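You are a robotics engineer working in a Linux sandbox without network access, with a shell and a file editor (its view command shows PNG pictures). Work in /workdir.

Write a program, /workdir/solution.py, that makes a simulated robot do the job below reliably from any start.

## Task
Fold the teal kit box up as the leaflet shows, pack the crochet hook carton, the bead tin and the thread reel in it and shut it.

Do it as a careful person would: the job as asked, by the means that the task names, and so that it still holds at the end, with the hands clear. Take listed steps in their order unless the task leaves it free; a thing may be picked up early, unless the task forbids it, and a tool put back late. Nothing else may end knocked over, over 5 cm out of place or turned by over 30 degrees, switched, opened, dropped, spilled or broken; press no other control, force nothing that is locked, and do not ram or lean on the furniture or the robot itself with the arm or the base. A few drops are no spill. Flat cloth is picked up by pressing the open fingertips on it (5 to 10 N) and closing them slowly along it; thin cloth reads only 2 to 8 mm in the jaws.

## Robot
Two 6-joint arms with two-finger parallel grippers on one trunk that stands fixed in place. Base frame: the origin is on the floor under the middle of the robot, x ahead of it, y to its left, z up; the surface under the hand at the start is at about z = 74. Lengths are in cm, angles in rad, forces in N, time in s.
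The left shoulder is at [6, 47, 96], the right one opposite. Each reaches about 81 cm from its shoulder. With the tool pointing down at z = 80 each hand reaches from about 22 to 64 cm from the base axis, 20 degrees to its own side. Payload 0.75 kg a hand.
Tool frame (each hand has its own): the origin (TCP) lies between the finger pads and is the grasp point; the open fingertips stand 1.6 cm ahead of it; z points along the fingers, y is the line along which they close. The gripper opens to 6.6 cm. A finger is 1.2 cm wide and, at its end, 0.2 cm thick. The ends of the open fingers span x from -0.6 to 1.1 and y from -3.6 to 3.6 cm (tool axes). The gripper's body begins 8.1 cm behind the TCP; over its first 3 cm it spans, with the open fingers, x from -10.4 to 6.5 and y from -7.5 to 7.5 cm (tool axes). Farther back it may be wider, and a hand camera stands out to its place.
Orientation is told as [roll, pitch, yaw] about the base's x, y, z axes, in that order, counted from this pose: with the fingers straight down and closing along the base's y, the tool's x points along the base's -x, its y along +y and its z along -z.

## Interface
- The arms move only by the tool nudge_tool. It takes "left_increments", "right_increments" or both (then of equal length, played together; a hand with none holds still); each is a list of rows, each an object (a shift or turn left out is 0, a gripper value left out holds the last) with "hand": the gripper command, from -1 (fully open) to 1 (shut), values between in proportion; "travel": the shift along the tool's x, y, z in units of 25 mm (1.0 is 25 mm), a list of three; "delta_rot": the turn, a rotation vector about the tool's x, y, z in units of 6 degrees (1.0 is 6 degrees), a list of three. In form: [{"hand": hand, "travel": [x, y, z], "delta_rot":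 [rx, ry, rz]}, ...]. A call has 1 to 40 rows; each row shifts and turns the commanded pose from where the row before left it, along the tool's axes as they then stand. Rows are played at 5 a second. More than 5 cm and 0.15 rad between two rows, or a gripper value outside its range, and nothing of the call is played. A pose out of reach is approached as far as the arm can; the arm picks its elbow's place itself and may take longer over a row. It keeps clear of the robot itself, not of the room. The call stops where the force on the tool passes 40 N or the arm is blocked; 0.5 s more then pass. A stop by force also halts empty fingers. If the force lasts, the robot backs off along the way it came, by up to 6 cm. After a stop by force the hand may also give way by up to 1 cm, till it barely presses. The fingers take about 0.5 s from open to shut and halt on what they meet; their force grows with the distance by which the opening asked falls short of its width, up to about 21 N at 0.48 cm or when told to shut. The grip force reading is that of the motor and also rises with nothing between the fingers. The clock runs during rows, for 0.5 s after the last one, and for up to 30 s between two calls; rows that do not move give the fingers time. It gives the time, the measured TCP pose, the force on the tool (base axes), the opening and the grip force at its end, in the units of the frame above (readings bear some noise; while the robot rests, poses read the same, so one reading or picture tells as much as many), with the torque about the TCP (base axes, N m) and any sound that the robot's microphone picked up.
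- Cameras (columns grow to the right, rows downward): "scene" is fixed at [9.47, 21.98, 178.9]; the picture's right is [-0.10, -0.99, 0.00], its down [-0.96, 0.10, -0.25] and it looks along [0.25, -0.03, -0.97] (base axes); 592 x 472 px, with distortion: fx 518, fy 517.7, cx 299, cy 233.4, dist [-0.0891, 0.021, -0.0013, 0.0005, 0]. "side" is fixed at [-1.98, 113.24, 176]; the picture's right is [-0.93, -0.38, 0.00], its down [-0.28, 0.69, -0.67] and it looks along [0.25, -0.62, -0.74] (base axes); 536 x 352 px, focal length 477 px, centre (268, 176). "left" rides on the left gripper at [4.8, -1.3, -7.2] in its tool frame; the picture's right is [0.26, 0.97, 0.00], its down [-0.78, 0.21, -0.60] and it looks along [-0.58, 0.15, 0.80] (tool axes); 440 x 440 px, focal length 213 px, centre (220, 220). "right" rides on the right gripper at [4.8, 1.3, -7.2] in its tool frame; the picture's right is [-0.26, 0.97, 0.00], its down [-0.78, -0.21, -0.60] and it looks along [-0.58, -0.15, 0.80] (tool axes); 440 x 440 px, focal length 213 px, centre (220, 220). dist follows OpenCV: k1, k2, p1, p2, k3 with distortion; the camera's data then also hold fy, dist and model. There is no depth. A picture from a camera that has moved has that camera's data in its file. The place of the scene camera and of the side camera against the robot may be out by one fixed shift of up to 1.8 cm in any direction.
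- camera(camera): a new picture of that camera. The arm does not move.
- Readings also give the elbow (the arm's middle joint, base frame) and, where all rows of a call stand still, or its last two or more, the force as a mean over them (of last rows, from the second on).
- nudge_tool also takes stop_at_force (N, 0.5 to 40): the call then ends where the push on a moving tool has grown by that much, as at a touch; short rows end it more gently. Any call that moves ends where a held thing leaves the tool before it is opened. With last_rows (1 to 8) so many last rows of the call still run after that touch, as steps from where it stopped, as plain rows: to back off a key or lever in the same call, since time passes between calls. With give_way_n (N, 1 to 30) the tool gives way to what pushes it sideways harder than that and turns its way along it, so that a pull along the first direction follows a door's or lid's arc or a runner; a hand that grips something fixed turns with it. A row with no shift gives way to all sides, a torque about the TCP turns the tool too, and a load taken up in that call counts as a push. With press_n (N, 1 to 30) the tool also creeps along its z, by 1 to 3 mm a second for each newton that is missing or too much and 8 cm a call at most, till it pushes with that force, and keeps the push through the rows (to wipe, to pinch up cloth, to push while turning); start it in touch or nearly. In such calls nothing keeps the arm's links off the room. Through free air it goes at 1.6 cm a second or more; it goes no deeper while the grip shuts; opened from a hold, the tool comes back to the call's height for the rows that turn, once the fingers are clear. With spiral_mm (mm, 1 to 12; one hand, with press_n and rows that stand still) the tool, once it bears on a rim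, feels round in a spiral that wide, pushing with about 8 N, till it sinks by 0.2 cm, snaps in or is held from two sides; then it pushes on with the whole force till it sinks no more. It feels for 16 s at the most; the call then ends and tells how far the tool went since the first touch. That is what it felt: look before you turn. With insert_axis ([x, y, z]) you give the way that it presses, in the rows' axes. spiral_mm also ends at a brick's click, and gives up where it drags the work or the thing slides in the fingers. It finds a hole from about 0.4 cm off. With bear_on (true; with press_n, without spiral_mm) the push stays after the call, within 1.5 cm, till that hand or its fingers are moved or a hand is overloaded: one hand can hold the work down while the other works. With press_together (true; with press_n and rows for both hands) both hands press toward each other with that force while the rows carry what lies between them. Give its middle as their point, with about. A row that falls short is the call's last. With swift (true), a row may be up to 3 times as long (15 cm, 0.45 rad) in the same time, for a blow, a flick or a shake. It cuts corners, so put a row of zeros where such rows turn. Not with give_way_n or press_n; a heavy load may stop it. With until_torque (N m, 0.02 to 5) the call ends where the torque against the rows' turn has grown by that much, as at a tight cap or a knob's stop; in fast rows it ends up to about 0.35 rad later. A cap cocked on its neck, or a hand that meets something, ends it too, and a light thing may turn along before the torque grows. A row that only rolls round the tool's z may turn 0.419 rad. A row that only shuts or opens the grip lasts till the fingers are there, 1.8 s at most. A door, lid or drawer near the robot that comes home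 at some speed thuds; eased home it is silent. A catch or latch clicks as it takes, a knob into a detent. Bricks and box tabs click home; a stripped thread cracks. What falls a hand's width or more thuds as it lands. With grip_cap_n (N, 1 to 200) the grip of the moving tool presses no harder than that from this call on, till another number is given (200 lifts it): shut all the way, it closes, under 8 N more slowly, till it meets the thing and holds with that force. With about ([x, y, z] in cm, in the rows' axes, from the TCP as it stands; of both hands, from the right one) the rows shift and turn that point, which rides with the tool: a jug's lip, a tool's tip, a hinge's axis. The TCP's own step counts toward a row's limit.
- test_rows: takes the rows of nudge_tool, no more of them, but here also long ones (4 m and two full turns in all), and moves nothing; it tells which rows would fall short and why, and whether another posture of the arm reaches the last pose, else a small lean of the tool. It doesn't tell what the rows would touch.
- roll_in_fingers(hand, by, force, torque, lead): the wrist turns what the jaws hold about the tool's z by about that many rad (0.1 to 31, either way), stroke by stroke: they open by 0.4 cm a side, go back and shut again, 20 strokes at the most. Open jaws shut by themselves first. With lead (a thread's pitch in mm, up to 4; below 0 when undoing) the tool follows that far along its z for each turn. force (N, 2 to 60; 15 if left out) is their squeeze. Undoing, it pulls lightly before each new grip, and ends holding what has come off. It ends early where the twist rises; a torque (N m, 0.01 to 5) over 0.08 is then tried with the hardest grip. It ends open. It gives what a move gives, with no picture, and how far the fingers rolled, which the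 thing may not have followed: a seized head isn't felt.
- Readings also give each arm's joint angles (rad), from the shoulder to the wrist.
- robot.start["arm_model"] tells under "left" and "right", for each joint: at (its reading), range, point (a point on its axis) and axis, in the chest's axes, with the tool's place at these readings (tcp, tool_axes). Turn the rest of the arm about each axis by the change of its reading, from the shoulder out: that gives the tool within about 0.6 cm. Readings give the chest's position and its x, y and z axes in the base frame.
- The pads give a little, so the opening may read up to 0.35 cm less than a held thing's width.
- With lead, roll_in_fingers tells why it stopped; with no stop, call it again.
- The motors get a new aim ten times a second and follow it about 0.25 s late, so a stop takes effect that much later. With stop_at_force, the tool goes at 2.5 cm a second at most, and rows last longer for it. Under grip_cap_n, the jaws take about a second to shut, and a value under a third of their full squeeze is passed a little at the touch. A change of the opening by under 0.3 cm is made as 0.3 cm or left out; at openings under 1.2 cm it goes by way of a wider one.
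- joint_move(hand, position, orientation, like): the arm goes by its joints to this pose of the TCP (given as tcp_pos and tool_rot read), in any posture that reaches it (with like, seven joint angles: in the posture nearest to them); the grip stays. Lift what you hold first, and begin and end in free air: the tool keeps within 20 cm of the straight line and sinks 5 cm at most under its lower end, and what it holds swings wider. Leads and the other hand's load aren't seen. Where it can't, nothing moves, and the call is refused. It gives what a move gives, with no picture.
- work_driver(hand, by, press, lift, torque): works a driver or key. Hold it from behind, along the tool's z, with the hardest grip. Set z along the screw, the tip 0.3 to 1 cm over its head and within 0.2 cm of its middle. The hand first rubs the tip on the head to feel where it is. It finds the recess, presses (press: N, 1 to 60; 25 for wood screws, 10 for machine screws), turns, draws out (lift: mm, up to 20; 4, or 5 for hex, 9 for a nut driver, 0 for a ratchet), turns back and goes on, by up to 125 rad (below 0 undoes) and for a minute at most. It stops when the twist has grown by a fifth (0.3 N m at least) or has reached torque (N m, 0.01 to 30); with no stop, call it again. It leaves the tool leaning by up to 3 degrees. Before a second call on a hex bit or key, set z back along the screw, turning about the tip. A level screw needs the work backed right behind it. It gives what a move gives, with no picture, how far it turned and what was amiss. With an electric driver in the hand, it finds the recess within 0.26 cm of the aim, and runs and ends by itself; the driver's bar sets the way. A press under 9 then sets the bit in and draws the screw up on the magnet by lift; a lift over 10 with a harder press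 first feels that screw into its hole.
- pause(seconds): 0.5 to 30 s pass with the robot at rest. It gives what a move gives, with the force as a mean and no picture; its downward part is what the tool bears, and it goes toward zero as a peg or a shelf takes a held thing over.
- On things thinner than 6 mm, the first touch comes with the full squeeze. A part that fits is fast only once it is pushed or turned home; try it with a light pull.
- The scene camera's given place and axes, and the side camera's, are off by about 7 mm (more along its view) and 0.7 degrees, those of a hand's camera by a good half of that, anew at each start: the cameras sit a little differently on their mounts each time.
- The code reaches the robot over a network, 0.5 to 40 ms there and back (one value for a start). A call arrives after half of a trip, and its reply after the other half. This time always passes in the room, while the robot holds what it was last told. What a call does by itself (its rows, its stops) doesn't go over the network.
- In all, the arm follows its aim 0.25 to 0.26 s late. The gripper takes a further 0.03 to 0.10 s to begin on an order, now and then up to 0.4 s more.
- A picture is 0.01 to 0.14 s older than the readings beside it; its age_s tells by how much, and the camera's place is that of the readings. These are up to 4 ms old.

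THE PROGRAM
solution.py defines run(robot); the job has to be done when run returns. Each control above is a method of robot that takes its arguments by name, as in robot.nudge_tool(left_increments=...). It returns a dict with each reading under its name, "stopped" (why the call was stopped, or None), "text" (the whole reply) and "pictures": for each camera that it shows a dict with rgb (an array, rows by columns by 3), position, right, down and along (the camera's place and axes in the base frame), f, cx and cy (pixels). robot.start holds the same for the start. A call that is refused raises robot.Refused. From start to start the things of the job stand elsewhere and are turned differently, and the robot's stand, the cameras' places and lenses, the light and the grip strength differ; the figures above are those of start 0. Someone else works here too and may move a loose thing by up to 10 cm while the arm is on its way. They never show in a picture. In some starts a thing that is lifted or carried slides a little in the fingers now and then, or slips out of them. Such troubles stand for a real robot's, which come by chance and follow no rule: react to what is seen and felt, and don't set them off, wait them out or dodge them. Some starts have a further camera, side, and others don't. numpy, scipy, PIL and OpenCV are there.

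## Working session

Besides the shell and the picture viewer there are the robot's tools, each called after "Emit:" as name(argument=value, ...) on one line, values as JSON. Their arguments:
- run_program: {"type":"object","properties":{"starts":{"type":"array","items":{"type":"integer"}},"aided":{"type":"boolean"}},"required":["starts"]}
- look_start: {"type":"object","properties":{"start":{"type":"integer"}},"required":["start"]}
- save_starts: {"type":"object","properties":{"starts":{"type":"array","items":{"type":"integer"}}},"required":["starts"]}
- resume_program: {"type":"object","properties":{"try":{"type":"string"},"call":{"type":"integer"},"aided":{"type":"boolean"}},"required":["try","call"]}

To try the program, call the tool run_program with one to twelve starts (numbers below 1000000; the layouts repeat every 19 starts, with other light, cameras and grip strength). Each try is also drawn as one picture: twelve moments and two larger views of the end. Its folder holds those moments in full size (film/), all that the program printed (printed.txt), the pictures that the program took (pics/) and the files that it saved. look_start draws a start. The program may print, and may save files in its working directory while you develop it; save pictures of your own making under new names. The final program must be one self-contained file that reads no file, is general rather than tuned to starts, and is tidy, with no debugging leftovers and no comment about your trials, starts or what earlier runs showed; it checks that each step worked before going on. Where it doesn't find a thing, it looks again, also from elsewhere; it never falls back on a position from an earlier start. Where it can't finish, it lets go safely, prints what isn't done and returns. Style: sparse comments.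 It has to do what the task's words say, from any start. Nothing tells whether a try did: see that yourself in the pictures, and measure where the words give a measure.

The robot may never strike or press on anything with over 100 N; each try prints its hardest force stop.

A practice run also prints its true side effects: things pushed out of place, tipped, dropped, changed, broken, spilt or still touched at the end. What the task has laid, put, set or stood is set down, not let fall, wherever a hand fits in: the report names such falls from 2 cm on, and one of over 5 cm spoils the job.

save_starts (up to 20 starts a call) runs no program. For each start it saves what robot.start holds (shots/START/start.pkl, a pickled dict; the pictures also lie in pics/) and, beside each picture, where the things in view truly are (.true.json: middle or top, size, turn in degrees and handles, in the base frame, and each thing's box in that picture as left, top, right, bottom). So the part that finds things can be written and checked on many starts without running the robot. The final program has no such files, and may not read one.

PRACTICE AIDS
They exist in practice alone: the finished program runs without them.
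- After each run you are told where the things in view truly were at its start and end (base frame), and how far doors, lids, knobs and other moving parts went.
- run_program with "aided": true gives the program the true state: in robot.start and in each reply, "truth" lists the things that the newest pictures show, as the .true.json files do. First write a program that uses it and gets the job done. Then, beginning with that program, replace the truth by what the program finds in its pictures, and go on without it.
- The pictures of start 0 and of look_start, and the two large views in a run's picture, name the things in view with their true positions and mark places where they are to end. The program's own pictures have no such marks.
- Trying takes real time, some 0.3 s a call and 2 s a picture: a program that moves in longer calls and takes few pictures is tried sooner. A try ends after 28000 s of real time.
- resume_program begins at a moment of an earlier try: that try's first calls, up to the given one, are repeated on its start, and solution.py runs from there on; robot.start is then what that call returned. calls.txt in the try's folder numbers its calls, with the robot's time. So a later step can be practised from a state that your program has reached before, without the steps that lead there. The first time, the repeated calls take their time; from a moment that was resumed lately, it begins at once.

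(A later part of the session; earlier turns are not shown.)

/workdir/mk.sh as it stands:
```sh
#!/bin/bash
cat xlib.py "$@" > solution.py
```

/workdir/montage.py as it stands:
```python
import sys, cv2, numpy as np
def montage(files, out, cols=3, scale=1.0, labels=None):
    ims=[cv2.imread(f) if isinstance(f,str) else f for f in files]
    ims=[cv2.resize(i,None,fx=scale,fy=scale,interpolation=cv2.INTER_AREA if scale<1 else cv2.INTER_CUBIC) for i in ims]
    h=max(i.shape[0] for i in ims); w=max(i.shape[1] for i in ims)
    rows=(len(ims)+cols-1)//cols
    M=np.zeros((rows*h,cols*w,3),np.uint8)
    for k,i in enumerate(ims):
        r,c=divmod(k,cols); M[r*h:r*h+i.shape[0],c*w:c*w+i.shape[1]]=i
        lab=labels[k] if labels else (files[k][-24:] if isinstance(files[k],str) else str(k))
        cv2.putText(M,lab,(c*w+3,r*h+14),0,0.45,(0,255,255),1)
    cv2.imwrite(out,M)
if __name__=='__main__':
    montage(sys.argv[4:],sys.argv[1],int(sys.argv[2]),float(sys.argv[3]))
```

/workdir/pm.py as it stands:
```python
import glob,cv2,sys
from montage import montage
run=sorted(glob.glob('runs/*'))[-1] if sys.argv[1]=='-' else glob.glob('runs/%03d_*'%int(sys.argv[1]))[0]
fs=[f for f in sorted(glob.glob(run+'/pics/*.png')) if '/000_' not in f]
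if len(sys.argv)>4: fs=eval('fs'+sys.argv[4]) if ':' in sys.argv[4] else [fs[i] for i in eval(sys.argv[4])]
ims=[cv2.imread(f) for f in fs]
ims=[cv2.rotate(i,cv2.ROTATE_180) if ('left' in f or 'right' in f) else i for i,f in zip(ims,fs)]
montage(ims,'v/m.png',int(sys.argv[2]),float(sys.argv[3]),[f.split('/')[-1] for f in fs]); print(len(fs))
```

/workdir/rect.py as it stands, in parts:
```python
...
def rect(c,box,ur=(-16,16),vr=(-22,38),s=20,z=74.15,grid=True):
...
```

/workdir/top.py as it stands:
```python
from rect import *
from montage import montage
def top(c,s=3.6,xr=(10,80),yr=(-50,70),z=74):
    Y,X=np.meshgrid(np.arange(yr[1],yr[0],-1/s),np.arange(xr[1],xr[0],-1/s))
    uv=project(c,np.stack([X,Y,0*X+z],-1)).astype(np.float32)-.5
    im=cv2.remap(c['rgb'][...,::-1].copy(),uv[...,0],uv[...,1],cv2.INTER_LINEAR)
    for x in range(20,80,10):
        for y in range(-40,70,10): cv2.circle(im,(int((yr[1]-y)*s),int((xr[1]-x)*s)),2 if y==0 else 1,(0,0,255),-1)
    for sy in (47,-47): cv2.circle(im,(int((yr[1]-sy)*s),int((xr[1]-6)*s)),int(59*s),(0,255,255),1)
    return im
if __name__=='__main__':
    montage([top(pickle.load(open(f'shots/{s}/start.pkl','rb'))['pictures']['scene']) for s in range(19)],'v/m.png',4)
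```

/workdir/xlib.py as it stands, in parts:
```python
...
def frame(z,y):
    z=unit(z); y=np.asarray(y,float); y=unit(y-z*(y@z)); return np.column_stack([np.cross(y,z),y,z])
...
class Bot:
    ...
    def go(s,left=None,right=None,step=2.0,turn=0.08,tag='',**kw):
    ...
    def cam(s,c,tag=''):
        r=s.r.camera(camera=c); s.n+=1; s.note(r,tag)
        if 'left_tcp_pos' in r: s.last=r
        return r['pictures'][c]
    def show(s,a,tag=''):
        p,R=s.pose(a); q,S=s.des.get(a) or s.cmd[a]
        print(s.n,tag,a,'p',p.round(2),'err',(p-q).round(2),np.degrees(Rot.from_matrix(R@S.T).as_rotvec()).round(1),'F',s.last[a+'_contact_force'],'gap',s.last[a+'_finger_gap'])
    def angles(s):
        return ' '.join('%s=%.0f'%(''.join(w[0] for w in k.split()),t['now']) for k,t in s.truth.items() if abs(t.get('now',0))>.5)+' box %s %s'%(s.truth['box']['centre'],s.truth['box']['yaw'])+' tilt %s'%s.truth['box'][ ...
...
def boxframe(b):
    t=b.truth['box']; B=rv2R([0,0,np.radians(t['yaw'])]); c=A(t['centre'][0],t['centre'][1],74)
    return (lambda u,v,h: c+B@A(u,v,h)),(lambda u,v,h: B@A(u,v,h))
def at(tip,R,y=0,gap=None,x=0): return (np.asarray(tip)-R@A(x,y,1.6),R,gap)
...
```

Emit:
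run_program(starts=[5], aided=true)

```text
start 5: the program ran to its end; ended at 56 s after 47 calls; force stops 0; side effects: kit box is still touched; picture: runs/010_start5/film.png
truly, at the start (base frame, cm): teal kit box middle [46.8, 6.6, 74.1], turned -1.0 degrees; crochet hook carton middle [41.3, -33.9, 74.8], turned -35.0 degrees; teal kit box inside top [46.8, 6.7, 74.2], turned -1.0 degrees; bead tin middle [33.6, -22.1, 74.9], turned -60.0 degrees; thread reel middle [55.9, -17.4, 74.9], turned -78.0 degrees; teal kit box left side middle [35.5, 6.8, 74.1], turned to -0.0 degrees (shut 90.0, open 0.0); teal kit box left front ear middle [35.3, -4.3, 74.1], turned to -0.0 degrees (shut 90.0, open 0.0); teal kit box left back ear middle [35.7, 17.9, 74.1], turned to 0.0 degrees (shut 90.0, open 0.0); teal kit box front wall middle [46.6, -4.6, 74.1], turned to -0.0 degrees (shut 90.0, open 0.0); teal kit box inner wall middle [46.4, -10.4, 74.1], turned to -0.0 degrees (shut 90.0, open 0.0); teal kit box wall top middle [46.5, -7.5, 74.1], turned to -0.0 degrees (shut 90.0, open 0.0); teal kit box back wall middle [47.0, 17.8, 74.1], turned to -0.0 degrees (shut 90.0, open 0.0); teal kit box left lid wing middle [36.8, 29.1, 74.1], turned to 0.0 degrees (shut 90.0, open 0.0); teal kit box right side middle [58.1, 6.4, 74.1], turned to -0.0 degrees (shut 90.0, open 0.0); teal kit box lid middle [47.2, 28.6, 74.1], turned to 0.0 degrees (shut 90.0, open 0.0); teal kit box right front ear middle [57.8, -4.8, 74.1], turned to -0.0 degrees (shut 90.0, open 0.0)
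truly, at the end (base frame, cm): teal kit box middle [48.8, 7.0, 74.1], turned -8.0 degrees; crochet hook carton middle [41.3, -33.9, 74.8], turned -35.0 degrees; teal kit box inside top [48.8, 7.1, 74.2], turned -8.0 degrees; bead tin middle [33.6, -22.1, 74.9], turned -60.0 degrees; thread reel middle [55.9, -17.4, 74.9], turned -78.0 degrees; teal kit box front wall middle [47.2, -4.1, 74.1], turned to 0.0 degrees (shut 90.0, open 0.0); teal kit box left side middle [37.6, 8.6, 74.2], turned to 1.1 degrees (shut 90.0, open 0.0); teal kit box wall top middle [46.8, -7.0, 74.1], turned to -0.0 degrees (shut 90.0, open 0.0); teal kit box inner wall middle [46.4, -9.8, 74.1], turned to -0.0 degrees (shut 90.0, open 0.0); teal kit box left back ear middle [39.2, 19.6, 74.2], turned to 0.0 degrees (shut 90.0, open 0.0); teal kit box right front ear middle [58.4, -5.7, 74.1], turned to 0.0 degrees (shut 90.0, open 0.0); teal kit box left front ear middle [36.0, -2.4, 74.2], turned to 0.0 degrees (shut 90.0, open 0.0); teal kit box right side middle [60.0, 5.4, 74.1], turned to 0.1 degrees (shut 90.0, open 0.0); teal kit box back wall middle [50.4, 18.1, 74.1], turned to 0.1 degrees (shut 90.0, open 0.0); teal kit box right back ear middle [61.6, 16.4, 74.1], turned to 0.0 degrees (shut 90.0, open 0.0); teal kit box left lid wing middle [41.7, 30.6, 74.1], turned to 0.0 degrees (shut 90.0, open 0.0)
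truly, parts that move: teal kit box left side turns from 90 (shut) to 0 (open) degrees: -0 at the start, -0 to 7.3 on the way, 1.1 at the end; teal kit box left front ear turns from 90 (shut) to 0 (open) degrees: -0 at the start, -0 to -0 on the way, 0 at the end; teal kit box left back ear turns from 90 (shut) to 0 (open) degrees: 0 at the start, 0 to 0 on the way, 0 at the end; teal kit box front wall turns from 90 (shut) to 0 (open) degrees: -0 at the start, -0 to -0 on the way, 0 at the end; teal kit box inner wall turns from 90 (shut) to 0 (open) degrees: -0 at the start, -0 to -0 on the way, -0 at the end; teal kit box wall top turns from 90 (shut) to 0 (open) degrees: -0 at the start, -0 to -0 on the way, -0 at the end; teal kit box back wall turns from 90 (shut) to 0 (open) degrees: -0 at the start, -0 to 0.1 on the way, 0.1 at the end; teal kit box left lid wing turns from 90 (shut) to 0 (open) degrees: 0 at the start, 0 to 0 on the way, 0 at the end
2  right p [47.23  1.23 75.43] err [0.53 0.45 1.26] [ 0.8 -1.   0. ] F [-7.2, -7.8, 11.0] gap 0.0
4 50 left p [32.2   9.19 77.98] err [ 0.07 -0.27  0.72] [-0.3 -0.5 -0.5] F [-7.8, 12.9, 15.1] gap 6.51
-14.0 [32.75  8.63 74.42] [-6.2, 5.3, 6.1] 6.59  box [47.2, 7.3, 74.1] -1.0 tilt 0
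-13.6 [33.3   8.62 74.42] [-9.7, 8.1, 11.9] 6.55  box [47.2, 7.3, 74.1] -1.0 tilt 0
-13.2 [33.7   8.58 74.42] [-11.1, 7.8, 14.0] 6.55  box [47.2, 7.3, 74.1] -1.0 tilt 0
-12.8 [34.11  8.5  74.4 ] [-12.2, 7.9, 14.6] 6.55  box [47.3, 7.3, 74.1] -1.0 tilt 0
-12.4 [34.43  8.5  74.42] [-9.9, 7.3, 12.8] 6.55  box [47.3, 7.3, 74.1] -1.0 tilt 0
-12.0 [35.03  8.66 74.41] [-8.8, 7.5, 10.2] 6.55  box [47.7, 7.2, 74.1] -3.0 tilt 0
[35.17  8.86 74.45]  box [47.8, 7.2, 74.1] -4.0 tilt 0
[35.26  8.99 74.63] ls=2 box [47.9, 7.2, 74.1] -4.0 tilt 0
[35.41  9.07 75.13] ls=7 box [48.0, 7.2, 74.1] -5.0 tilt 0
[36.28  9.08 76.33]  box [48.0, 7.2, 74.1] -5.0 tilt 0
 box [48.0, 7.2, 74.1] -5.0 tilt 0
20 30 left p [34.5  10.23 77.15] err [ 0.21 -0.18  0.41] [-0.3 -0.3  0.3] F [-4.8, 8.1, 6.7] gap 6.59
-14.0 [34.03 10.17 74.1 ] [-8.0, 8.4, 6.6] 6.59  box [48.0, 7.2, 74.1] -5.0 tilt 0
-13.6 [34.52 10.05 74.06] [-7.9, 8.7, 5.7] 6.59  box [48.0, 7.2, 74.1] -5.0 tilt 0
-13.2 [34.93 10.02 74.06] [-8.6, 8.2, 7.6] 6.59  box [48.0, 7.2, 74.1] -5.0 tilt 0
-12.8 [35.09  9.88 74.06] [-9.3, 8.0, 7.2] 6.59  box [48.0, 7.2, 74.1] -5.0 tilt 0
-12.4 [35.37  9.73 74.05] [-11.1, 7.7, 7.1] 6.59  box [48.3, 7.1, 74.1] -6.0 tilt 0
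[36.08  9.99 74.38]  box [48.4, 7.1, 74.1] -7.0 tilt 0
[36.36 10.11 74.86]  box [48.4, 7.1, 74.1] -7.0 tilt 0
[36.59 10.   75.61]  box [48.4, 7.1, 74.1] -7.0 tilt 0
[36.85 10.05 76.24]  box [48.4, 7.1, 74.1] -7.0 tilt 0
 box [48.4, 7.1, 74.1] -7.0 tilt 0
35 10 left p [35.72 10.59 76.12] err [ 0.01 -0.08  0.27] [-0.3  0.1  0.1] F [-0.5, -1.1, 7.8] gap 6.59
-14.0 [34.56 10.48 73.98] [-8.1, 9.6, 3.4] 6.59  box [48.4, 7.1, 74.1] -7.0 tilt 0
-13.6 [34.96 10.48 73.99] [-8.5, 8.5, 4.7] 6.59  box [48.4, 7.1, 74.1] -7.0 tilt 0
-13.2 [34.97 10.45 73.96] [-14.7, 12.7, 6.8] 6.59  box [48.4, 7.1, 74.1] -7.0 tilt 0
-12.8 [35.15 10.31 73.99] [-16.1, 12.5, 7.1] 6.59  box [48.6, 7.1, 74.1] -7.0 tilt 0
[36.12 10.48 74.49] ls=1 box [48.8, 7.0, 74.1] -8.0 tilt 0
[36.42 10.33 74.83] ls=1 box [48.8, 7.0, 74.1] -8.0 tilt 0
[36.55 10.39 75.4 ] ls=1 box [48.8, 7.0, 74.1] -8.0 tilt 0
[36.96 10.3  76.22] ls=1 box [48.8, 7.0, 74.1] -8.0 tilt 0
ls=1 box [48.8, 7.0, 74.1] -8.0 tilt 0
```

```bash
cd /workdir; python3 pm.py - 3 0.8 [:9]; head -20 runs/010*/printed.txt
```

```text
9
2  right p [47.23  1.23 75.43] err [0.53 0.45 1.26] [ 0.8 -1.   0. ] F [-7.2, -7.8, 11.0] gap 0.0
4 50 left p [32.2   9.19 77.98] err [ 0.07 -0.27  0.72] [-0.3 -0.5 -0.5] F [-7.8, 12.9, 15.1] gap 6.51
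-14.0 [32.75  8.63 74.42] [-6.2, 5.3, 6.1] 6.59  box [47.2, 7.3, 74.1] -1.0 tilt 0
-13.6 [33.3   8.62 74.42] [-9.7, 8.1, 11.9] 6.55  box [47.2, 7.3, 74.1] -1.0 tilt 0
-13.2 [33.7   8.58 74.42] [-11.1, 7.8, 14.0] 6.55  box [47.2, 7.3, 74.1] -1.0 tilt 0
-12.8 [34.11  8.5  74.4 ] [-12.2, 7.9, 14.6] 6.55  box [47.3, 7.3, 74.1] -1.0 tilt 0
-12.4 [34.43  8.5  74.42] [-9.9, 7.3, 12.8] 6.55  box [47.3, 7.3, 74.1] -1.0 tilt 0
-12.0 [35.03  8.66 74.41] [-8.8, 7.5, 10.2] 6.55  box [47.7, 7.2, 74.1] -3.0 tilt 0
[35.17  8.86 74.45]  box [47.8, 7.2, 74.1] -4.0 tilt 0
[35.26  8.99 74.63] ls=2 box [47.9, 7.2, 74.1] -4.0 tilt 0
[35.41  9.07 75.13] ls=7 box [48.0, 7.2, 74.1] -5.0 tilt 0
[36.28  9.08 76.33]  box [48.0, 7.2, 74.1] -5.0 tilt 0
 box [48.0, 7.2, 74.1] -5.0 tilt 0
20 30 left p [34.5  10.23 77.15] err [ 0.21 -0.18  0.41] [-0.3 -0.3  0.3] F [-4.8, 8.1, 6.7] gap 6.59
-14.0 [34.03 10.17 74.1 ] [-8.0, 8.4, 6.6] 6.59  box [48.0, 7.2, 74.1] -5.0 tilt 0
-13.6 [34.52 10.05 74.06] [-7.9, 8.7, 5.7] 6.59  box [48.0, 7.2, 74.1] -5.0 tilt 0
-13.2 [34.93 10.02 74.06] [-8.6, 8.2, 7.6] 6.59  box [48.0, 7.2, 74.1] -5.0 tilt 0
-12.8 [35.09  9.88 74.06] [-9.3, 8.0, 7.2] 6.59  box [48.0, 7.2, 74.1] -5.0 tilt 0
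-12.4 [35.37  9.73 74.05] [-11.1, 7.7, 7.1] 6.59  box [48.3, 7.1, 74.1] -6.0 tilt 0
[36.08  9.99 74.38]  box [48.4, 7.1, 74.1] -7.0 tilt 0
```

View /workdir/v/m.png

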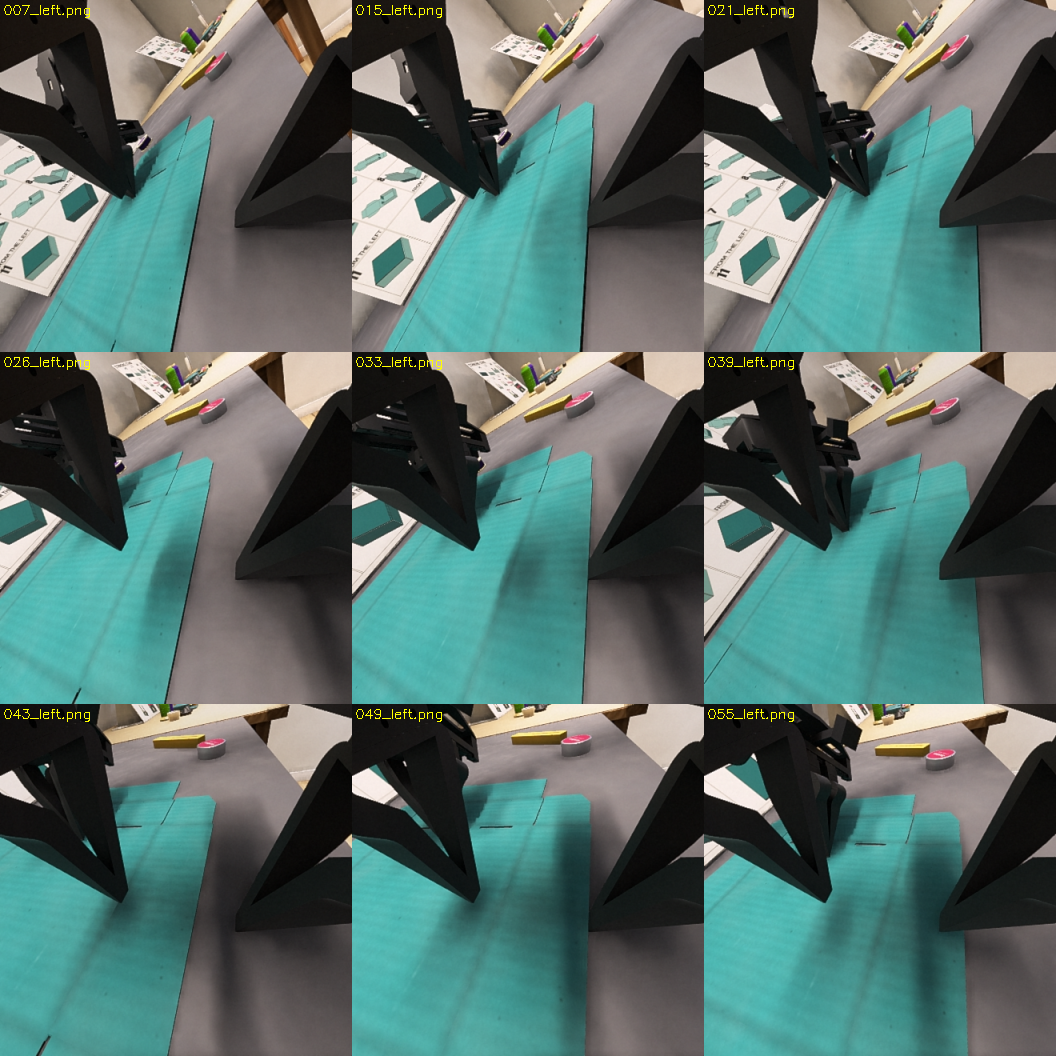

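```bash
cd /workdir; cat > e4.py <<'E'
def job(b):
    P,D=boxframe(b)
    def RL(deg):
        t=np.radians(deg); return frame(D(-np.sin(t),0,-np.cos(t)),D(1,0,0))
    u0=-7.9
    b.go(left=[at(P(u0,0,10),RL(0),3.3,6.6),at(P(u0,0,1.5),RL(0),3.3)]); b.show('left')
    b.go(left=[at(P(u0,0,-.7),RL(0),3.3)],step=.5); b.show('left'); b.cam('left'); print(b.angles())
    b.go(left=[at(P(u0,0,-.7),RL(0),3.3,0)]*8,grip_cap_n=4); b.show('left'); b.cam('left'); print(b.angles())
    g=b.last['left_finger_gap']; u0-=(6.6-g)/2
    for deg in (5,10,20,30,40,50):
        b.go(left=[at(P(u0,0,-.7),RL(deg),g/2)],turn=.03); b.show('left',deg); print(b.angles(),b.last['left_gripper_force'])
        if deg in (10,30,50): b.cam('left')
    b.go(left=[at(P(u0,0,-.7),RL(deg),g/2,6.6)]*3); print(b.angles())
    b.go(left=[at(P(u0-3,0,4),RL(deg),g/2),at(P(u0-3,0,10),RL(0),g/2)]); b.cam('left'); print(b.angles())
    b.r.pause(seconds=10); b.cam('left'); print(b.angles())
E
./mk.sh e4.py
```

```text
(no output)
```

Emit:
run_program(starts=[10], aided=true)

```text
start 10: the program ran to its end; ended at 34 s after 19 calls; force stops 0; side effects: kit box is still touched; picture: runs/011_start10/film.png
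truly, at the start (base frame, cm): teal kit box middle [47.3, 21.6, 74.1], turned 9.0 degrees; crochet hook carton middle [46.5, -18.3, 74.8], turned -16.0 degrees; teal kit box inside top [47.3, 21.7, 74.2], turned 9.0 degrees; bead tin middle [31.2, -8.3, 74.9], turned -99.0 degrees; thread reel middle [49.9, -4.6, 74.9], turned -127.0 degrees; teal kit box left side middle [36.1, 19.8, 74.1], turned to -0.0 degrees (shut 90.0, open 0.0); teal kit box left front ear middle [37.9, 8.8, 74.1], turned to -0.0 degrees (shut 90.0, open 0.0); teal kit box left back ear middle [34.4, 30.8, 74.1], turned to 0.0 degrees (shut 90.0, open 0.0); teal kit box front wall middle [49.1, 10.6, 74.1], turned to -0.0 degrees (shut 90.0, open 0.0); teal kit box wall top middle [49.5, 7.7, 74.1], turned to -0.0 degrees (shut 90.0, open 0.0); teal kit box inner wall middle [50.0, 4.8, 74.1], turned to -0.0 degrees (shut 90.0, open 0.0); teal kit box back wall middle [45.5, 32.6, 74.1], turned to -0.0 degrees (shut 90.0, open 0.0); teal kit box left lid wing middle [33.5, 42.0, 74.1], turned to 0.0 degrees (shut 90.0, open 0.0); teal kit box right side middle [58.5, 23.4, 74.1], turned to -0.0 degrees (shut 90.0, open 0.0); teal kit box right front ear middle [60.2, 12.4, 74.1], turned to -0.0 degrees (shut 90.0, open 0.0); teal kit box lid middle [43.8, 43.3, 74.1], turned to 0.0 degrees (shut 90.0, open 0.0)
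truly, at the end (base frame, cm): teal kit box middle [39.5, 20.1, 90.3], turned 6.0 degrees; crochet hook carton middle [46.5, -18.3, 74.8], turned -16.0 degrees; teal kit box inside top [39.4, 20.2, 90.4], turned 6.0 degrees; bead tin middle [31.2, -8.3, 74.9], turned -99.0 degrees; thread reel middle [49.9, -4.6, 74.9], turned -127.0 degrees; teal kit box left side middle [34.8, 19.6, 80.1], turned to 0.7 degrees (shut 90.0, open 0.0); teal kit box left front ear middle [36.1, 8.5, 80.1], turned to 0.3 degrees (shut 90.0, open 0.0); teal kit box left back ear middle [33.4, 30.6, 80.2], turned to 0.9 degrees (shut 90.0, open 0.0); teal kit box front wall middle [40.9, 9.0, 90.3], turned to -0.0 degrees (shut 90.0, open 0.0); teal kit box back wall middle [38.3, 31.2, 90.3], turned to -3.1 degrees (shut 90.0, open 0.0); teal kit box wall top middle [41.2, 6.1, 90.3], turned to -0.0 degrees (shut 90.0, open 0.0); teal kit box inner wall middle [41.6, 3.2, 90.3], turned to -0.0 degrees (shut 90.0, open 0.0); teal kit box right side middle [44.3, 20.7, 100.6], turned to 0.1 degrees (shut 90.0, open 0.0); teal kit box right front ear middle [45.6, 9.6, 100.5], turned to 0.2 degrees (shut 90.0, open 0.0); teal kit box right back ear middle [42.9, 31.7, 100.6], turned to 0.1 degrees (shut 90.0, open 0.0); teal kit box left lid wing middle [33.4, 41.9, 80.6], turned to 0.2 degrees (shut 90.0, open 0.0)
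truly, parts that move: teal kit box left side turns from 90 (shut) to 0 (open) degrees: -0 at the start, -0 to 0.7 on the way, 0.7 at the end; teal kit box left front ear turns from 90 (shut) to 0 (open) degrees: -0 at the start, -0 to 0.3 on the way, 0.3 at the end; teal kit box left back ear turns from 90 (shut) to 0 (open) degrees: 0 at the start, 0 to 0.9 on the way, 0.9 at the end; teal kit box front wall turns from 90 (shut) to 0 (open) degrees: -0 at the start, -0 to 0.4 on the way, -0 at the end; teal kit box wall top turns from 90 (shut) to 0 (open) degrees: -0 at the start, -0 to -0 on the way, -0 at the end; teal kit box inner wall turns from 90 (shut) to 0 (open) degrees: -0 at the start, -0 to -0 on the way, -0 at the end; teal kit box back wall turns from 90 (shut) to 0 (open) degrees: -0 at the start, -3.1 to 0.1 on the way, -3.1 at the end; teal kit box left lid wing turns from 90 (shut) to 0 (open) degrees: 0 at the start, 0 to 0.2 on the way, 0.2 at the end
1  left p [36.14 19.75 77.21] err [-0.1  -0.1   0.11] [-0.   0.2  0.1] F [1.2, -1.5, 4.6] gap 6.61
2  left p [36.3  19.68 75.85] err [ 0.06 -0.17  0.95] [-0.5 -0.3  0.2] F [-10.2, 7.4, 22.3] gap 6.5
 box [47.5, 21.5, 74.1] 9.0 tilt 0
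4  left p [36.61 19.69 75.82] err [ 0.37 -0.16  0.92] [-0.5 -0.8  0.2] F [-8.9, 9.3, 18.9] gap 5.85
 box [47.5, 21.5, 74.1] 9.0 tilt 0
6 5 left p [36.94 19.6  76.1 ] err [ 0.55 -0.27  0.95] [-0.9 -0.8  0.3] F [-6.7, 8.9, 14.1] gap 5.55
ls=1 box [47.5, 21.3, 74.1] 9.0 tilt 0 0.1
7 10 left p [37.26 19.52 76.17] err [ 0.7  -0.38  0.79] [-1.1 -0.9  0.1] F [-2.0, 3.9, 8.5] gap 3.46
ls=1 box [46.7, 21.0, 74.1] 9.0 tilt 0 0.6
9 20 left p [37.06 19.69 76.03] err [ 0.11 -0.27  0.23] [-0.6  0.  -0.1] F [-9.6, 7.3, 3.9] gap 0.34
ls=1 box [45.3, 20.8, 74.1] 7.0 tilt 0 0.0
10 30 left p [37.38 19.77 76.25] err [-0.04 -0.26  0.1 ] [-0.3 -0.2 -0.1] F [-11.5, 6.3, 5.0] gap 0.0
ls=1 box [45.3, 20.8, 74.1] 7.0 tilt 0 16.4
12 40 left p [38.   19.89 76.59] err [ 0.07 -0.23  0.18] [-0.5 -0.1 -0. ] F [-13.5, 6.8, 4.5] gap 0.0
ls=1 box [45.3, 20.8, 74.1] 7.0 tilt 0 16.3
13 50 left p [38.53 19.89 76.74] err [ 0.05 -0.31  0.17] [-0.2 -0.1 -0.1] F [-14.8, 6.6, 4.8] gap 0.0
ls=1 box [45.3, 20.8, 74.1] 7.0 tilt 0 16.7
ls=1 box [45.8, 20.7, 74.1] 8.0 tilt 0
ls=1 lbe=1 bw=-3 box [39.6, 20.1, 90.1] 6.0 tilt 65
ls=1 lbe=1 bw=-3 box [39.5, 20.1, 90.3] 6.0 tilt 65
```

```bash
cd /workdir; python3 pm.py - 4 0.8 [:9]
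```

```text
7
```

View /workdir/v/m.png

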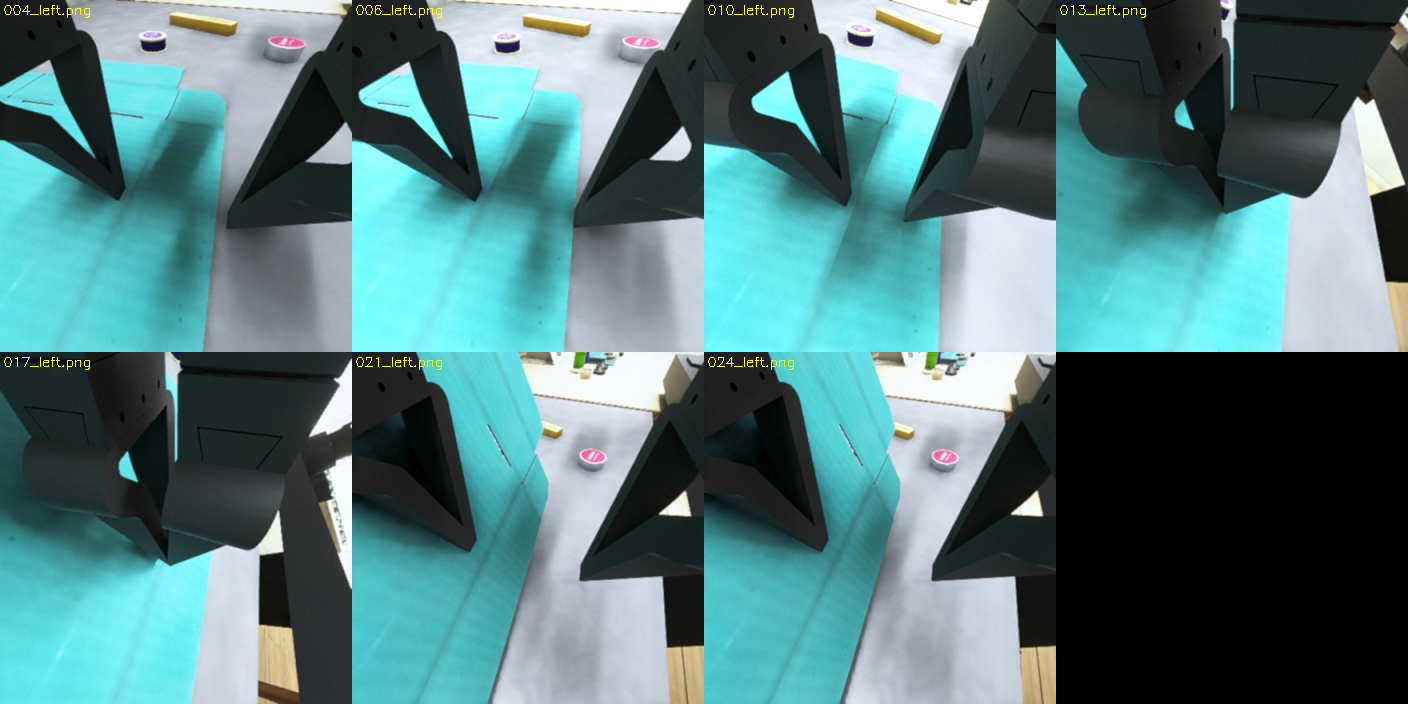

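```bash
cd /workdir; cat > e4.py <<'E'
def job(b):
    def RL(deg):
        t=np.radians(deg); return frame(D(-np.sin(t),0,-np.cos(t)),D(1,0,0))
    for depth,g1,g2,v in ((.5,5.7,5.4,0),(.9,5.7,5.4,3),(.5,5.4,5.0,-3)):
        P,D=boxframe(b)
        u0=-7.85
        b.go(left=[at(P(u0,v,6),RL(0),3.3,6.6),at(P(u0,v,1.5),RL(0),3.3)])
        b.go(left=[at(P(u0,v,-depth),RL(0),3.3)],step=.5); b.show('left'); b.cam('left')
        w=at(P(u0,v,-depth),RL(0),3.3)
        b.go(left=[(w[0],w[1],g1)]*4); b.show('left'); print(b.angles(),b.last['left_gripper_force'])
        u0-=(6.6-g1)/2
        for deg in (3,6,10,15,20,30):
            g=g1 if deg<6 else g2
            b.go(left=[at(P(u0,v,-depth),RL(deg),g1/2,g)],turn=.03); print(deg,b.last['left_finger_gap'],b.angles(),b.last['left_gripper_force'],b.last['left_contact_force'])
            if deg>=10 and b.truth['left side']['now']<deg/2: break
        b.cam('left')
        b.go(left=[at(P(u0,v,1),RL(deg),g/2,6.6),at(P(u0-1,v,7),RL(deg),g/2),at(P(u0-1,v,7),RL(0),g/2)]); b.cam('left'); print(b.angles())
        if b.truth['left side']['now']>5: break
E
./mk.sh e4.py
```

```text
(no output)
```

Emit:
run_program(starts=[10], aided=true)

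```text
start 10: the program ran to its end; ended at 27 s after 23 calls; force stops 0; side effects: none; picture: runs/012_start10/film.png
truly, at the start (base frame, cm): teal kit box middle [47.3, 21.6, 74.1], turned 9.0 degrees; crochet hook carton middle [46.5, -18.3, 74.8], turned -16.0 degrees; teal kit box inside top [47.3, 21.7, 74.2], turned 9.0 degrees; bead tin middle [31.2, -8.3, 74.9], turned -99.0 degrees; thread reel middle [49.9, -4.6, 74.9], turned -127.0 degrees; teal kit box left side middle [36.1, 19.8, 74.1], turned to -0.0 degrees (shut 90.0, open 0.0); teal kit box left front ear middle [37.9, 8.8, 74.1], turned to -0.0 degrees (shut 90.0, open 0.0); teal kit box left back ear middle [34.4, 30.8, 74.1], turned to 0.0 degrees (shut 90.0, open 0.0); teal kit box front wall middle [49.1, 10.6, 74.1], turned to -0.0 degrees (shut 90.0, open 0.0); teal kit box wall top middle [49.5, 7.7, 74.1], turned to -0.0 degrees (shut 90.0, open 0.0); teal kit box inner wall middle [50.0, 4.8, 74.1], turned to -0.0 degrees (shut 90.0, open 0.0); teal kit box back wall middle [45.5, 32.6, 74.1], turned to -0.0 degrees (shut 90.0, open 0.0); teal kit box left lid wing middle [33.5, 42.0, 74.1], turned to 0.0 degrees (shut 90.0, open 0.0); teal kit box right side middle [58.5, 23.4, 74.1], turned to -0.0 degrees (shut 90.0, open 0.0); teal kit box right front ear middle [60.2, 12.4, 74.1], turned to -0.0 degrees (shut 90.0, open 0.0); teal kit box lid middle [43.8, 43.3, 74.1], turned to 0.0 degrees (shut 90.0, open 0.0)
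truly, at the end (base frame, cm): teal kit box middle [48.1, 20.8, 74.1], turned 10.0 degrees; crochet hook carton middle [46.5, -18.3, 74.8], turned -16.0 degrees; teal kit box inside top [48.0, 20.9, 74.2], turned 10.0 degrees; bead tin middle [31.2, -8.3, 74.9], turned -99.0 degrees; thread reel middle [49.9, -4.6, 74.9], turned -127.0 degrees; teal kit box left side middle [36.9, 18.9, 74.6], turned to 10.1 degrees (shut 90.0, open 0.0); teal kit box left back ear middle [35.1, 29.9, 74.6], turned to 0.2 degrees (shut 90.0, open 0.0); teal kit box left front ear middle [38.8, 8.0, 74.6], turned to 0.2 degrees (shut 90.0, open 0.0); teal kit box back wall middle [46.2, 31.8, 74.1], turned to 0.1 degrees (shut 90.0, open 0.0); teal kit box left lid wing middle [34.1, 41.1, 74.1], turned to 0.1 degrees (shut 90.0, open 0.0); teal kit box front wall middle [49.9, 9.8, 74.1], turned to 0.1 degrees (shut 90.0, open 0.0); teal kit box wall top middle [50.4, 6.9, 74.1], turned to -0.0 degrees (shut 90.0, open 0.0); teal kit box lid middle [44.4, 42.5, 74.1], turned to -0.1 degrees (shut 90.0, open 0.0); teal kit box inner wall middle [50.9, 4.1, 74.1], turned to -0.0 degrees (shut 90.0, open 0.0); teal kit box right side middle [59.2, 22.7, 74.1], turned to 0.2 degrees (shut 90.0, open 0.0); teal kit box right back ear middle [57.3, 33.6, 74.1], turned to 0.0 degrees (shut 90.0, open 0.0)
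truly, parts that move: teal kit box left side turns from 90 (shut) to 0 (open) degrees: -0 at the start, -0 to 33 on the way, 10.1 at the end; teal kit box left front ear turns from 90 (shut) to 0 (open) degrees: -0 at the start, -0 to 0.2 on the way, 0.2 at the end; teal kit box left back ear turns from 90 (shut) to 0 (open) degrees: 0 at the start, 0 to 0.2 on the way, 0.2 at the end; teal kit box front wall turns from 90 (shut) to 0 (open) degrees: -0 at the start, -0 to 0.2 on the way, 0.1 at the end; teal kit box wall top turns from 90 (shut) to 0 (open) degrees: -0 at the start, -0 to -0 on the way, -0 at the end; teal kit box inner wall turns from 90 (shut) to 0 (open) degrees: -0 at the start, -0 to -0 on the way, -0 at the end; teal kit box back wall turns from 90 (shut) to 0 (open) degrees: -0 at the start, -0 to 0.2 on the way, 0.1 at the end; teal kit box left lid wing turns from 90 (shut) to 0 (open) degrees: 0 at the start, 0 to 0.1 on the way, 0.1 at the end
2  left p [36.27 19.89 75.86] err [-0.02  0.03  0.76] [ 0.  -0.1  0.1] F [-10.5, 8.4, 20.0] gap 6.5
4  left p [36.48 19.78 75.83] err [ 0.19 -0.08  0.73] [-0.3 -0.5  0.2] F [-7.0, 6.6, 16.7] gap 5.93
 box [47.3, 21.4, 74.1] 9.0 tilt 0 5.0
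3 5.85 ls=3 box [47.5, 21.2, 74.1] 9.0 tilt 0 3.8 [-9.1, 8.4, 14.1]
6 5.36 ls=1 box [47.3, 21.2, 74.1] 9.0 tilt 0 0.1 [-7.1, 7.5, 10.5]
10 5.36 ls=1 box [47.3, 21.2, 74.1] 9.0 tilt 0 0.2 [-6.5, 5.6, 10.5]
ls=1 box [47.5, 21.2, 74.1] 9.0 tilt 0
12  left p [36.2  22.28 75.83] err [ 0.18 -0.14  1.13] [-0.5 -0.7  0.7] F [-13.2, 9.9, 25.2] gap 6.42
14  left p [36.51 22.22 75.83] err [ 0.49 -0.2   1.13] [-1.  -0.9  0.7] F [-11.8, 10.4, 24.1] gap 5.78
ls=1 box [47.9, 20.9, 74.1] 10.0 tilt 0 1.0
3 5.78 ls=4 box [48.0, 20.8, 74.1] 10.0 tilt 0 1.4 [-10.6, 9.9, 21.8]
6 5.78 ls=7 box [48.0, 20.8, 74.1] 10.0 tilt 0 7.6 [-11.9, 10.7, 18.9]
10 5.74 ls=12 box [48.0, 20.8, 74.1] 10.0 tilt 0 7.9 [-11.1, 8.5, 18.8]
15 5.74 ls=17 box [48.0, 20.8, 74.1] 10.0 tilt 0 7.6 [-9.8, 6.1, 18.1]
20 5.7 ls=23 box [48.0, 20.8, 74.1] 10.0 tilt 0 7.3 [-8.4, 7.2, 17.8]
30 5.55 ls=33 box [48.0, 20.8, 74.1] 10.0 tilt 0 3.9 [-7.9, 5.7, 17.1]
ls=10 box [48.1, 20.8, 74.1] 10.0 tilt 0
```

```bash
cd /workdir; python3 pm.py - 3 0.8 [:9]
```

```text
6
```

View /workdir/v/m.png

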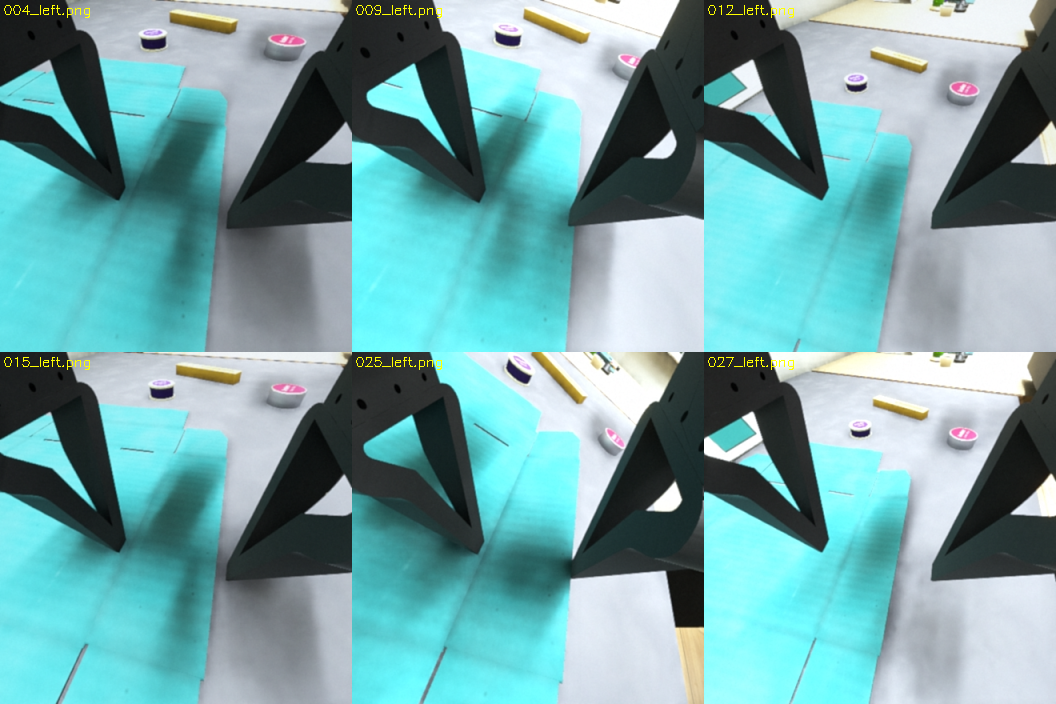

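```bash
cd /workdir
cat > e4.py <<'E'
def job(b):
    def RL(deg):
        t=np.radians(deg); return frame(D(-np.sin(t),0,-np.cos(t)),D(1,0,0))
    def st(tag): print(tag,'gap',b.last['left_finger_gap'],b.angles(),'gf',b.last['left_gripper_force'],b.last['left_contact_force'])
    depth,v=.9,0
    P,D=boxframe(b)
    u0=-7.75
    b.go(left=[at(P(u0,v,6),RL(0),3.3,6.6),at(P(u0,v,1.5),RL(0),3.3)])
    b.go(left=[at(P(u0,v,-depth),RL(0),3.3)],step=.5); b.cam('left')
    w=at(P(u0,v,-depth),RL(0),3.3)
    b.go(left=[(w[0],w[1],5.6)]*4); st('pinch'); u0-=.45
    def T(deg,g,c=None): return at(P(u0,v,-depth),RL(deg),g/2,c)
    b.go(left=[T(10,5.7)],turn=.03); st(10)
    b.go(left=[T(25,5.6,5.3)],turn=.05); st(25)
    b.go(left=[T(45,5.4,5.0)],turn=.05); st(45)
    g=5.4
    for cyc,top in enumerate((40,10,20,30,40)):
        b.go(left=[T(b_deg if cyc else 45,x,x) for x in np.arange(g+.5,6.6,.5)]+[T(4,6.6,6.6)],grip_cap_n=200); st('open')
        th=np.radians(b.truth['left side']['now']); g=max(.5+5.4*np.cos(th),.6)
        b.go(left=[T(4,x,x) for x in np.arange(6.1,g+.3,-.5)]+[T(4,g,0)]*8,grip_cap_n=8); st('close')
        g=b.last['left_finger_gap']
        b.go(left=[T(top,g)],turn=.05); st(top); b_deg=top; g=b.last['left_finger_gap']
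        b.cam('left')
    b.go(left=[T(b_deg,x,x) for x in np.arange(g+.5,6.6,.5)]+[T(4,6.6,6.6)],grip_cap_n=200); st('open')
    b.go(left=[at(P(u0,v,10),RL(0),3.3)]); b.cam('left'); st('off')
    b.r.pause(seconds=30); b.cam('left'); st('30s')
E
./mk.sh e4.py
```

```text
(no output)
```

Emit:
run_program(starts=[10], aided=true)

```text
start 10: the program ran to its end; ended at 94 s after 32 calls; force stops 0; side effects: none; picture: runs/013_start10/film.png
truly, at the start (base frame, cm): teal kit box middle [47.3, 21.6, 74.1], turned 9.0 degrees; crochet hook carton middle [46.5, -18.3, 74.8], turned -16.0 degrees; teal kit box inside top [47.3, 21.7, 74.2], turned 9.0 degrees; bead tin middle [31.2, -8.3, 74.9], turned -99.0 degrees; thread reel middle [49.9, -4.6, 74.9], turned -127.0 degrees; teal kit box left side middle [36.1, 19.8, 74.1], turned to -0.0 degrees (shut 90.0, open 0.0); teal kit box left front ear middle [37.9, 8.8, 74.1], turned to -0.0 degrees (shut 90.0, open 0.0); teal kit box left back ear middle [34.4, 30.8, 74.1], turned to 0.0 degrees (shut 90.0, open 0.0); teal kit box front wall middle [49.1, 10.6, 74.1], turned to -0.0 degrees (shut 90.0, open 0.0); teal kit box wall top middle [49.5, 7.7, 74.1], turned to -0.0 degrees (shut 90.0, open 0.0); teal kit box inner wall middle [50.0, 4.8, 74.1], turned to -0.0 degrees (shut 90.0, open 0.0); teal kit box back wall middle [45.5, 32.6, 74.1], turned to -0.0 degrees (shut 90.0, open 0.0); teal kit box left lid wing middle [33.5, 42.0, 74.1], turned to 0.0 degrees (shut 90.0, open 0.0); teal kit box right side middle [58.5, 23.4, 74.1], turned to -0.0 degrees (shut 90.0, open 0.0); teal kit box right front ear middle [60.2, 12.4, 74.1], turned to -0.0 degrees (shut 90.0, open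 0.0); teal kit box lid middle [43.8, 43.3, 74.1], turned to 0.0 degrees (shut 90.0, open 0.0)
truly, at the end (base frame, cm): teal kit box middle [47.4, 20.0, 74.1], turned 5.0 degrees; crochet hook carton middle [46.5, -18.3, 74.8], turned -16.0 degrees; teal kit box inside top [47.3, 20.1, 74.2], turned 5.0 degrees; bead tin middle [31.2, -8.3, 74.9], turned -99.0 degrees; thread reel middle [49.9, -4.6, 74.9], turned -127.0 degrees; teal kit box left side middle [36.1, 18.9, 74.1], turned to 0.5 degrees (shut 90.0, open 0.0); teal kit box left back ear middle [35.1, 30.0, 74.1], turned to 0.4 degrees (shut 90.0, open 0.0); teal kit box left front ear middle [37.1, 7.8, 74.1], turned to 0.5 degrees (shut 90.0, open 0.0); teal kit box back wall middle [46.3, 31.1, 74.1], turned to 0.0 degrees (shut 90.0, open 0.0); teal kit box front wall middle [48.4, 8.8, 74.1], turned to 0.1 degrees (shut 90.0, open 0.0); teal kit box wall top middle [48.6, 5.9, 74.1], turned to -0.0 degrees (shut 90.0, open 0.0); teal kit box inner wall middle [48.9, 3.0, 74.1], turned to -0.0 degrees (shut 90.0, open 0.0); teal kit box left lid wing middle [35.0, 41.3, 74.1], turned to 0.3 degrees (shut 90.0, open 0.0); teal kit box right side middle [58.6, 21.0, 74.1], turned to 0.3 degrees (shut 90.0, open 0.0); teal kit box lid middle [45.3, 41.8, 74.1], turned to -0.0 degrees (shut 90.0, open 0.0); teal kit box right back ear middle [57.6, 32.0, 74.1], turned to 0.1 degrees (shut 90.0, open 0.0)
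truly, parts that move: teal kit box left side turns from 90 (shut) to 0 (open) degrees: -0 at the start, -0 to 11.4 on the way, 0.5 at the end; teal kit box left front ear turns from 90 (shut) to 0 (open) degrees: -0 at the start, -0 to 0.5 on the way, 0.5 at the end; teal kit box left back ear turns from 90 (shut) to 0 (open) degrees: 0 at the start, 0 to 0.4 on the way, 0.4 at the end; teal kit box front wall turns from 90 (shut) to 0 (open) degrees: -0 at the start, -0 to 0.3 on the way, 0.1 at the end; teal kit box wall top turns from 90 (shut) to 0 (open) degrees: -0 at the start, -0 to -0 on the way, -0 at the end; teal kit box inner wall turns from 90 (shut) to 0 (open) degrees: -0 at the start, -0 to -0 on the way, -0 at the end; teal kit box back wall turns from 90 (shut) to 0 (open) degrees: -0 at the start, -0 to 0.1 on the way, 0 at the end; teal kit box left lid wing turns from 90 (shut) to 0 (open) degrees: 0 at the start, 0 to 0.3 on the way, 0.3 at the end
pinch gap 5.93  box [47.6, 21.3, 74.1] 9.0 tilt 0 gf 6.6 [-11.2, 11.4, 21.0]
10 gap 5.89 ls=11 box [47.7, 21.3, 74.1] 9.0 tilt 0 gf 5.8 [-10.5, 8.8, 17.7]
25 gap 5.21  box [47.6, 21.2, 74.1] 9.0 tilt 0 gf 0.0 [-7.3, 6.3, 14.5]
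45 gap 4.98  box [47.5, 21.2, 74.1] 9.0 tilt 0 gf 0.1 [-7.6, 5.0, 15.4]
open gap 6.57  box [47.5, 21.1, 74.1] 9.0 tilt 0 gf 0.0 [6.5, -3.5, 6.2]
close gap 2.96  box [46.7, 20.9, 74.1] 9.0 tilt 0 gf 2.3 [-0.3, 3.9, 12.9]
40 gap 0.0  box [45.9, 20.9, 74.1] 8.0 tilt 0 gf 10.4 [-14.1, 6.6, 6.0]
open gap 6.57  box [47.5, 20.6, 74.1] 9.0 tilt 0 gf 0.1 [7.8, -6.8, 3.5]
close gap 2.89  box [46.6, 20.6, 74.1] 8.0 tilt 0 gf 1.6 [-0.5, 2.3, 13.4]
10 gap 0.04  box [46.1, 20.5, 74.1] 8.0 tilt 0 gf 0.1 [-8.5, 4.0, 13.1]
open gap 6.54  box [47.9, 20.6, 74.1] 8.0 tilt 0 gf 1.1 [11.3, -9.2, 3.4]
close gap 2.85  box [46.8, 20.5, 74.1] 7.0 tilt 0 gf 2.1 [0.8, 3.1, 13.9]
20 gap 0.0  box [45.9, 20.3, 74.1] 7.0 tilt 0 gf 6.9 [-10.6, 5.0, 11.6]
open gap 6.54  box [47.8, 20.3, 74.1] 7.0 tilt 0 gf 0.4 [10.5, -7.9, 4.2]
close gap 1.79  box [46.3, 20.2, 74.1] 6.0 tilt 0 gf 1.5 [-1.9, 3.5, 12.0]
30 gap 0.0  box [46.2, 20.0, 74.1] 6.0 tilt 0 gf 0.0 [-14.4, 4.7, 12.5]
open gap 6.5  box [47.6, 20.0, 74.1] 6.0 tilt 0 gf 0.1 [7.9, -7.3, 5.1]
close gap 2.24  box [46.6, 20.0, 74.1] 6.0 tilt 0 gf 1.2 [-1.9, 3.9, 13.2]
40 gap 0.0  box [46.0, 20.0, 74.1] 5.0 tilt 0 gf 14.6 [-14.5, 4.6, 10.1]
open gap 6.5  box [47.4, 19.8, 74.1] 5.0 tilt 0 gf 0.1 [4.2, -6.1, 7.8]
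off gap 6.57  box [47.4, 20.0, 74.1] 5.0 tilt 0 gf 0.0 [1.3, 0.8, -7.7]
30s gap 6.57  box [47.4, 20.0, 74.1] 5.0 tilt 0 gf 0.0 [1.3, 0.8, -7.7]
```

```bash
cd /workdir; python3 pm.py - 4 0.7 [:8]
```

```text
8
```

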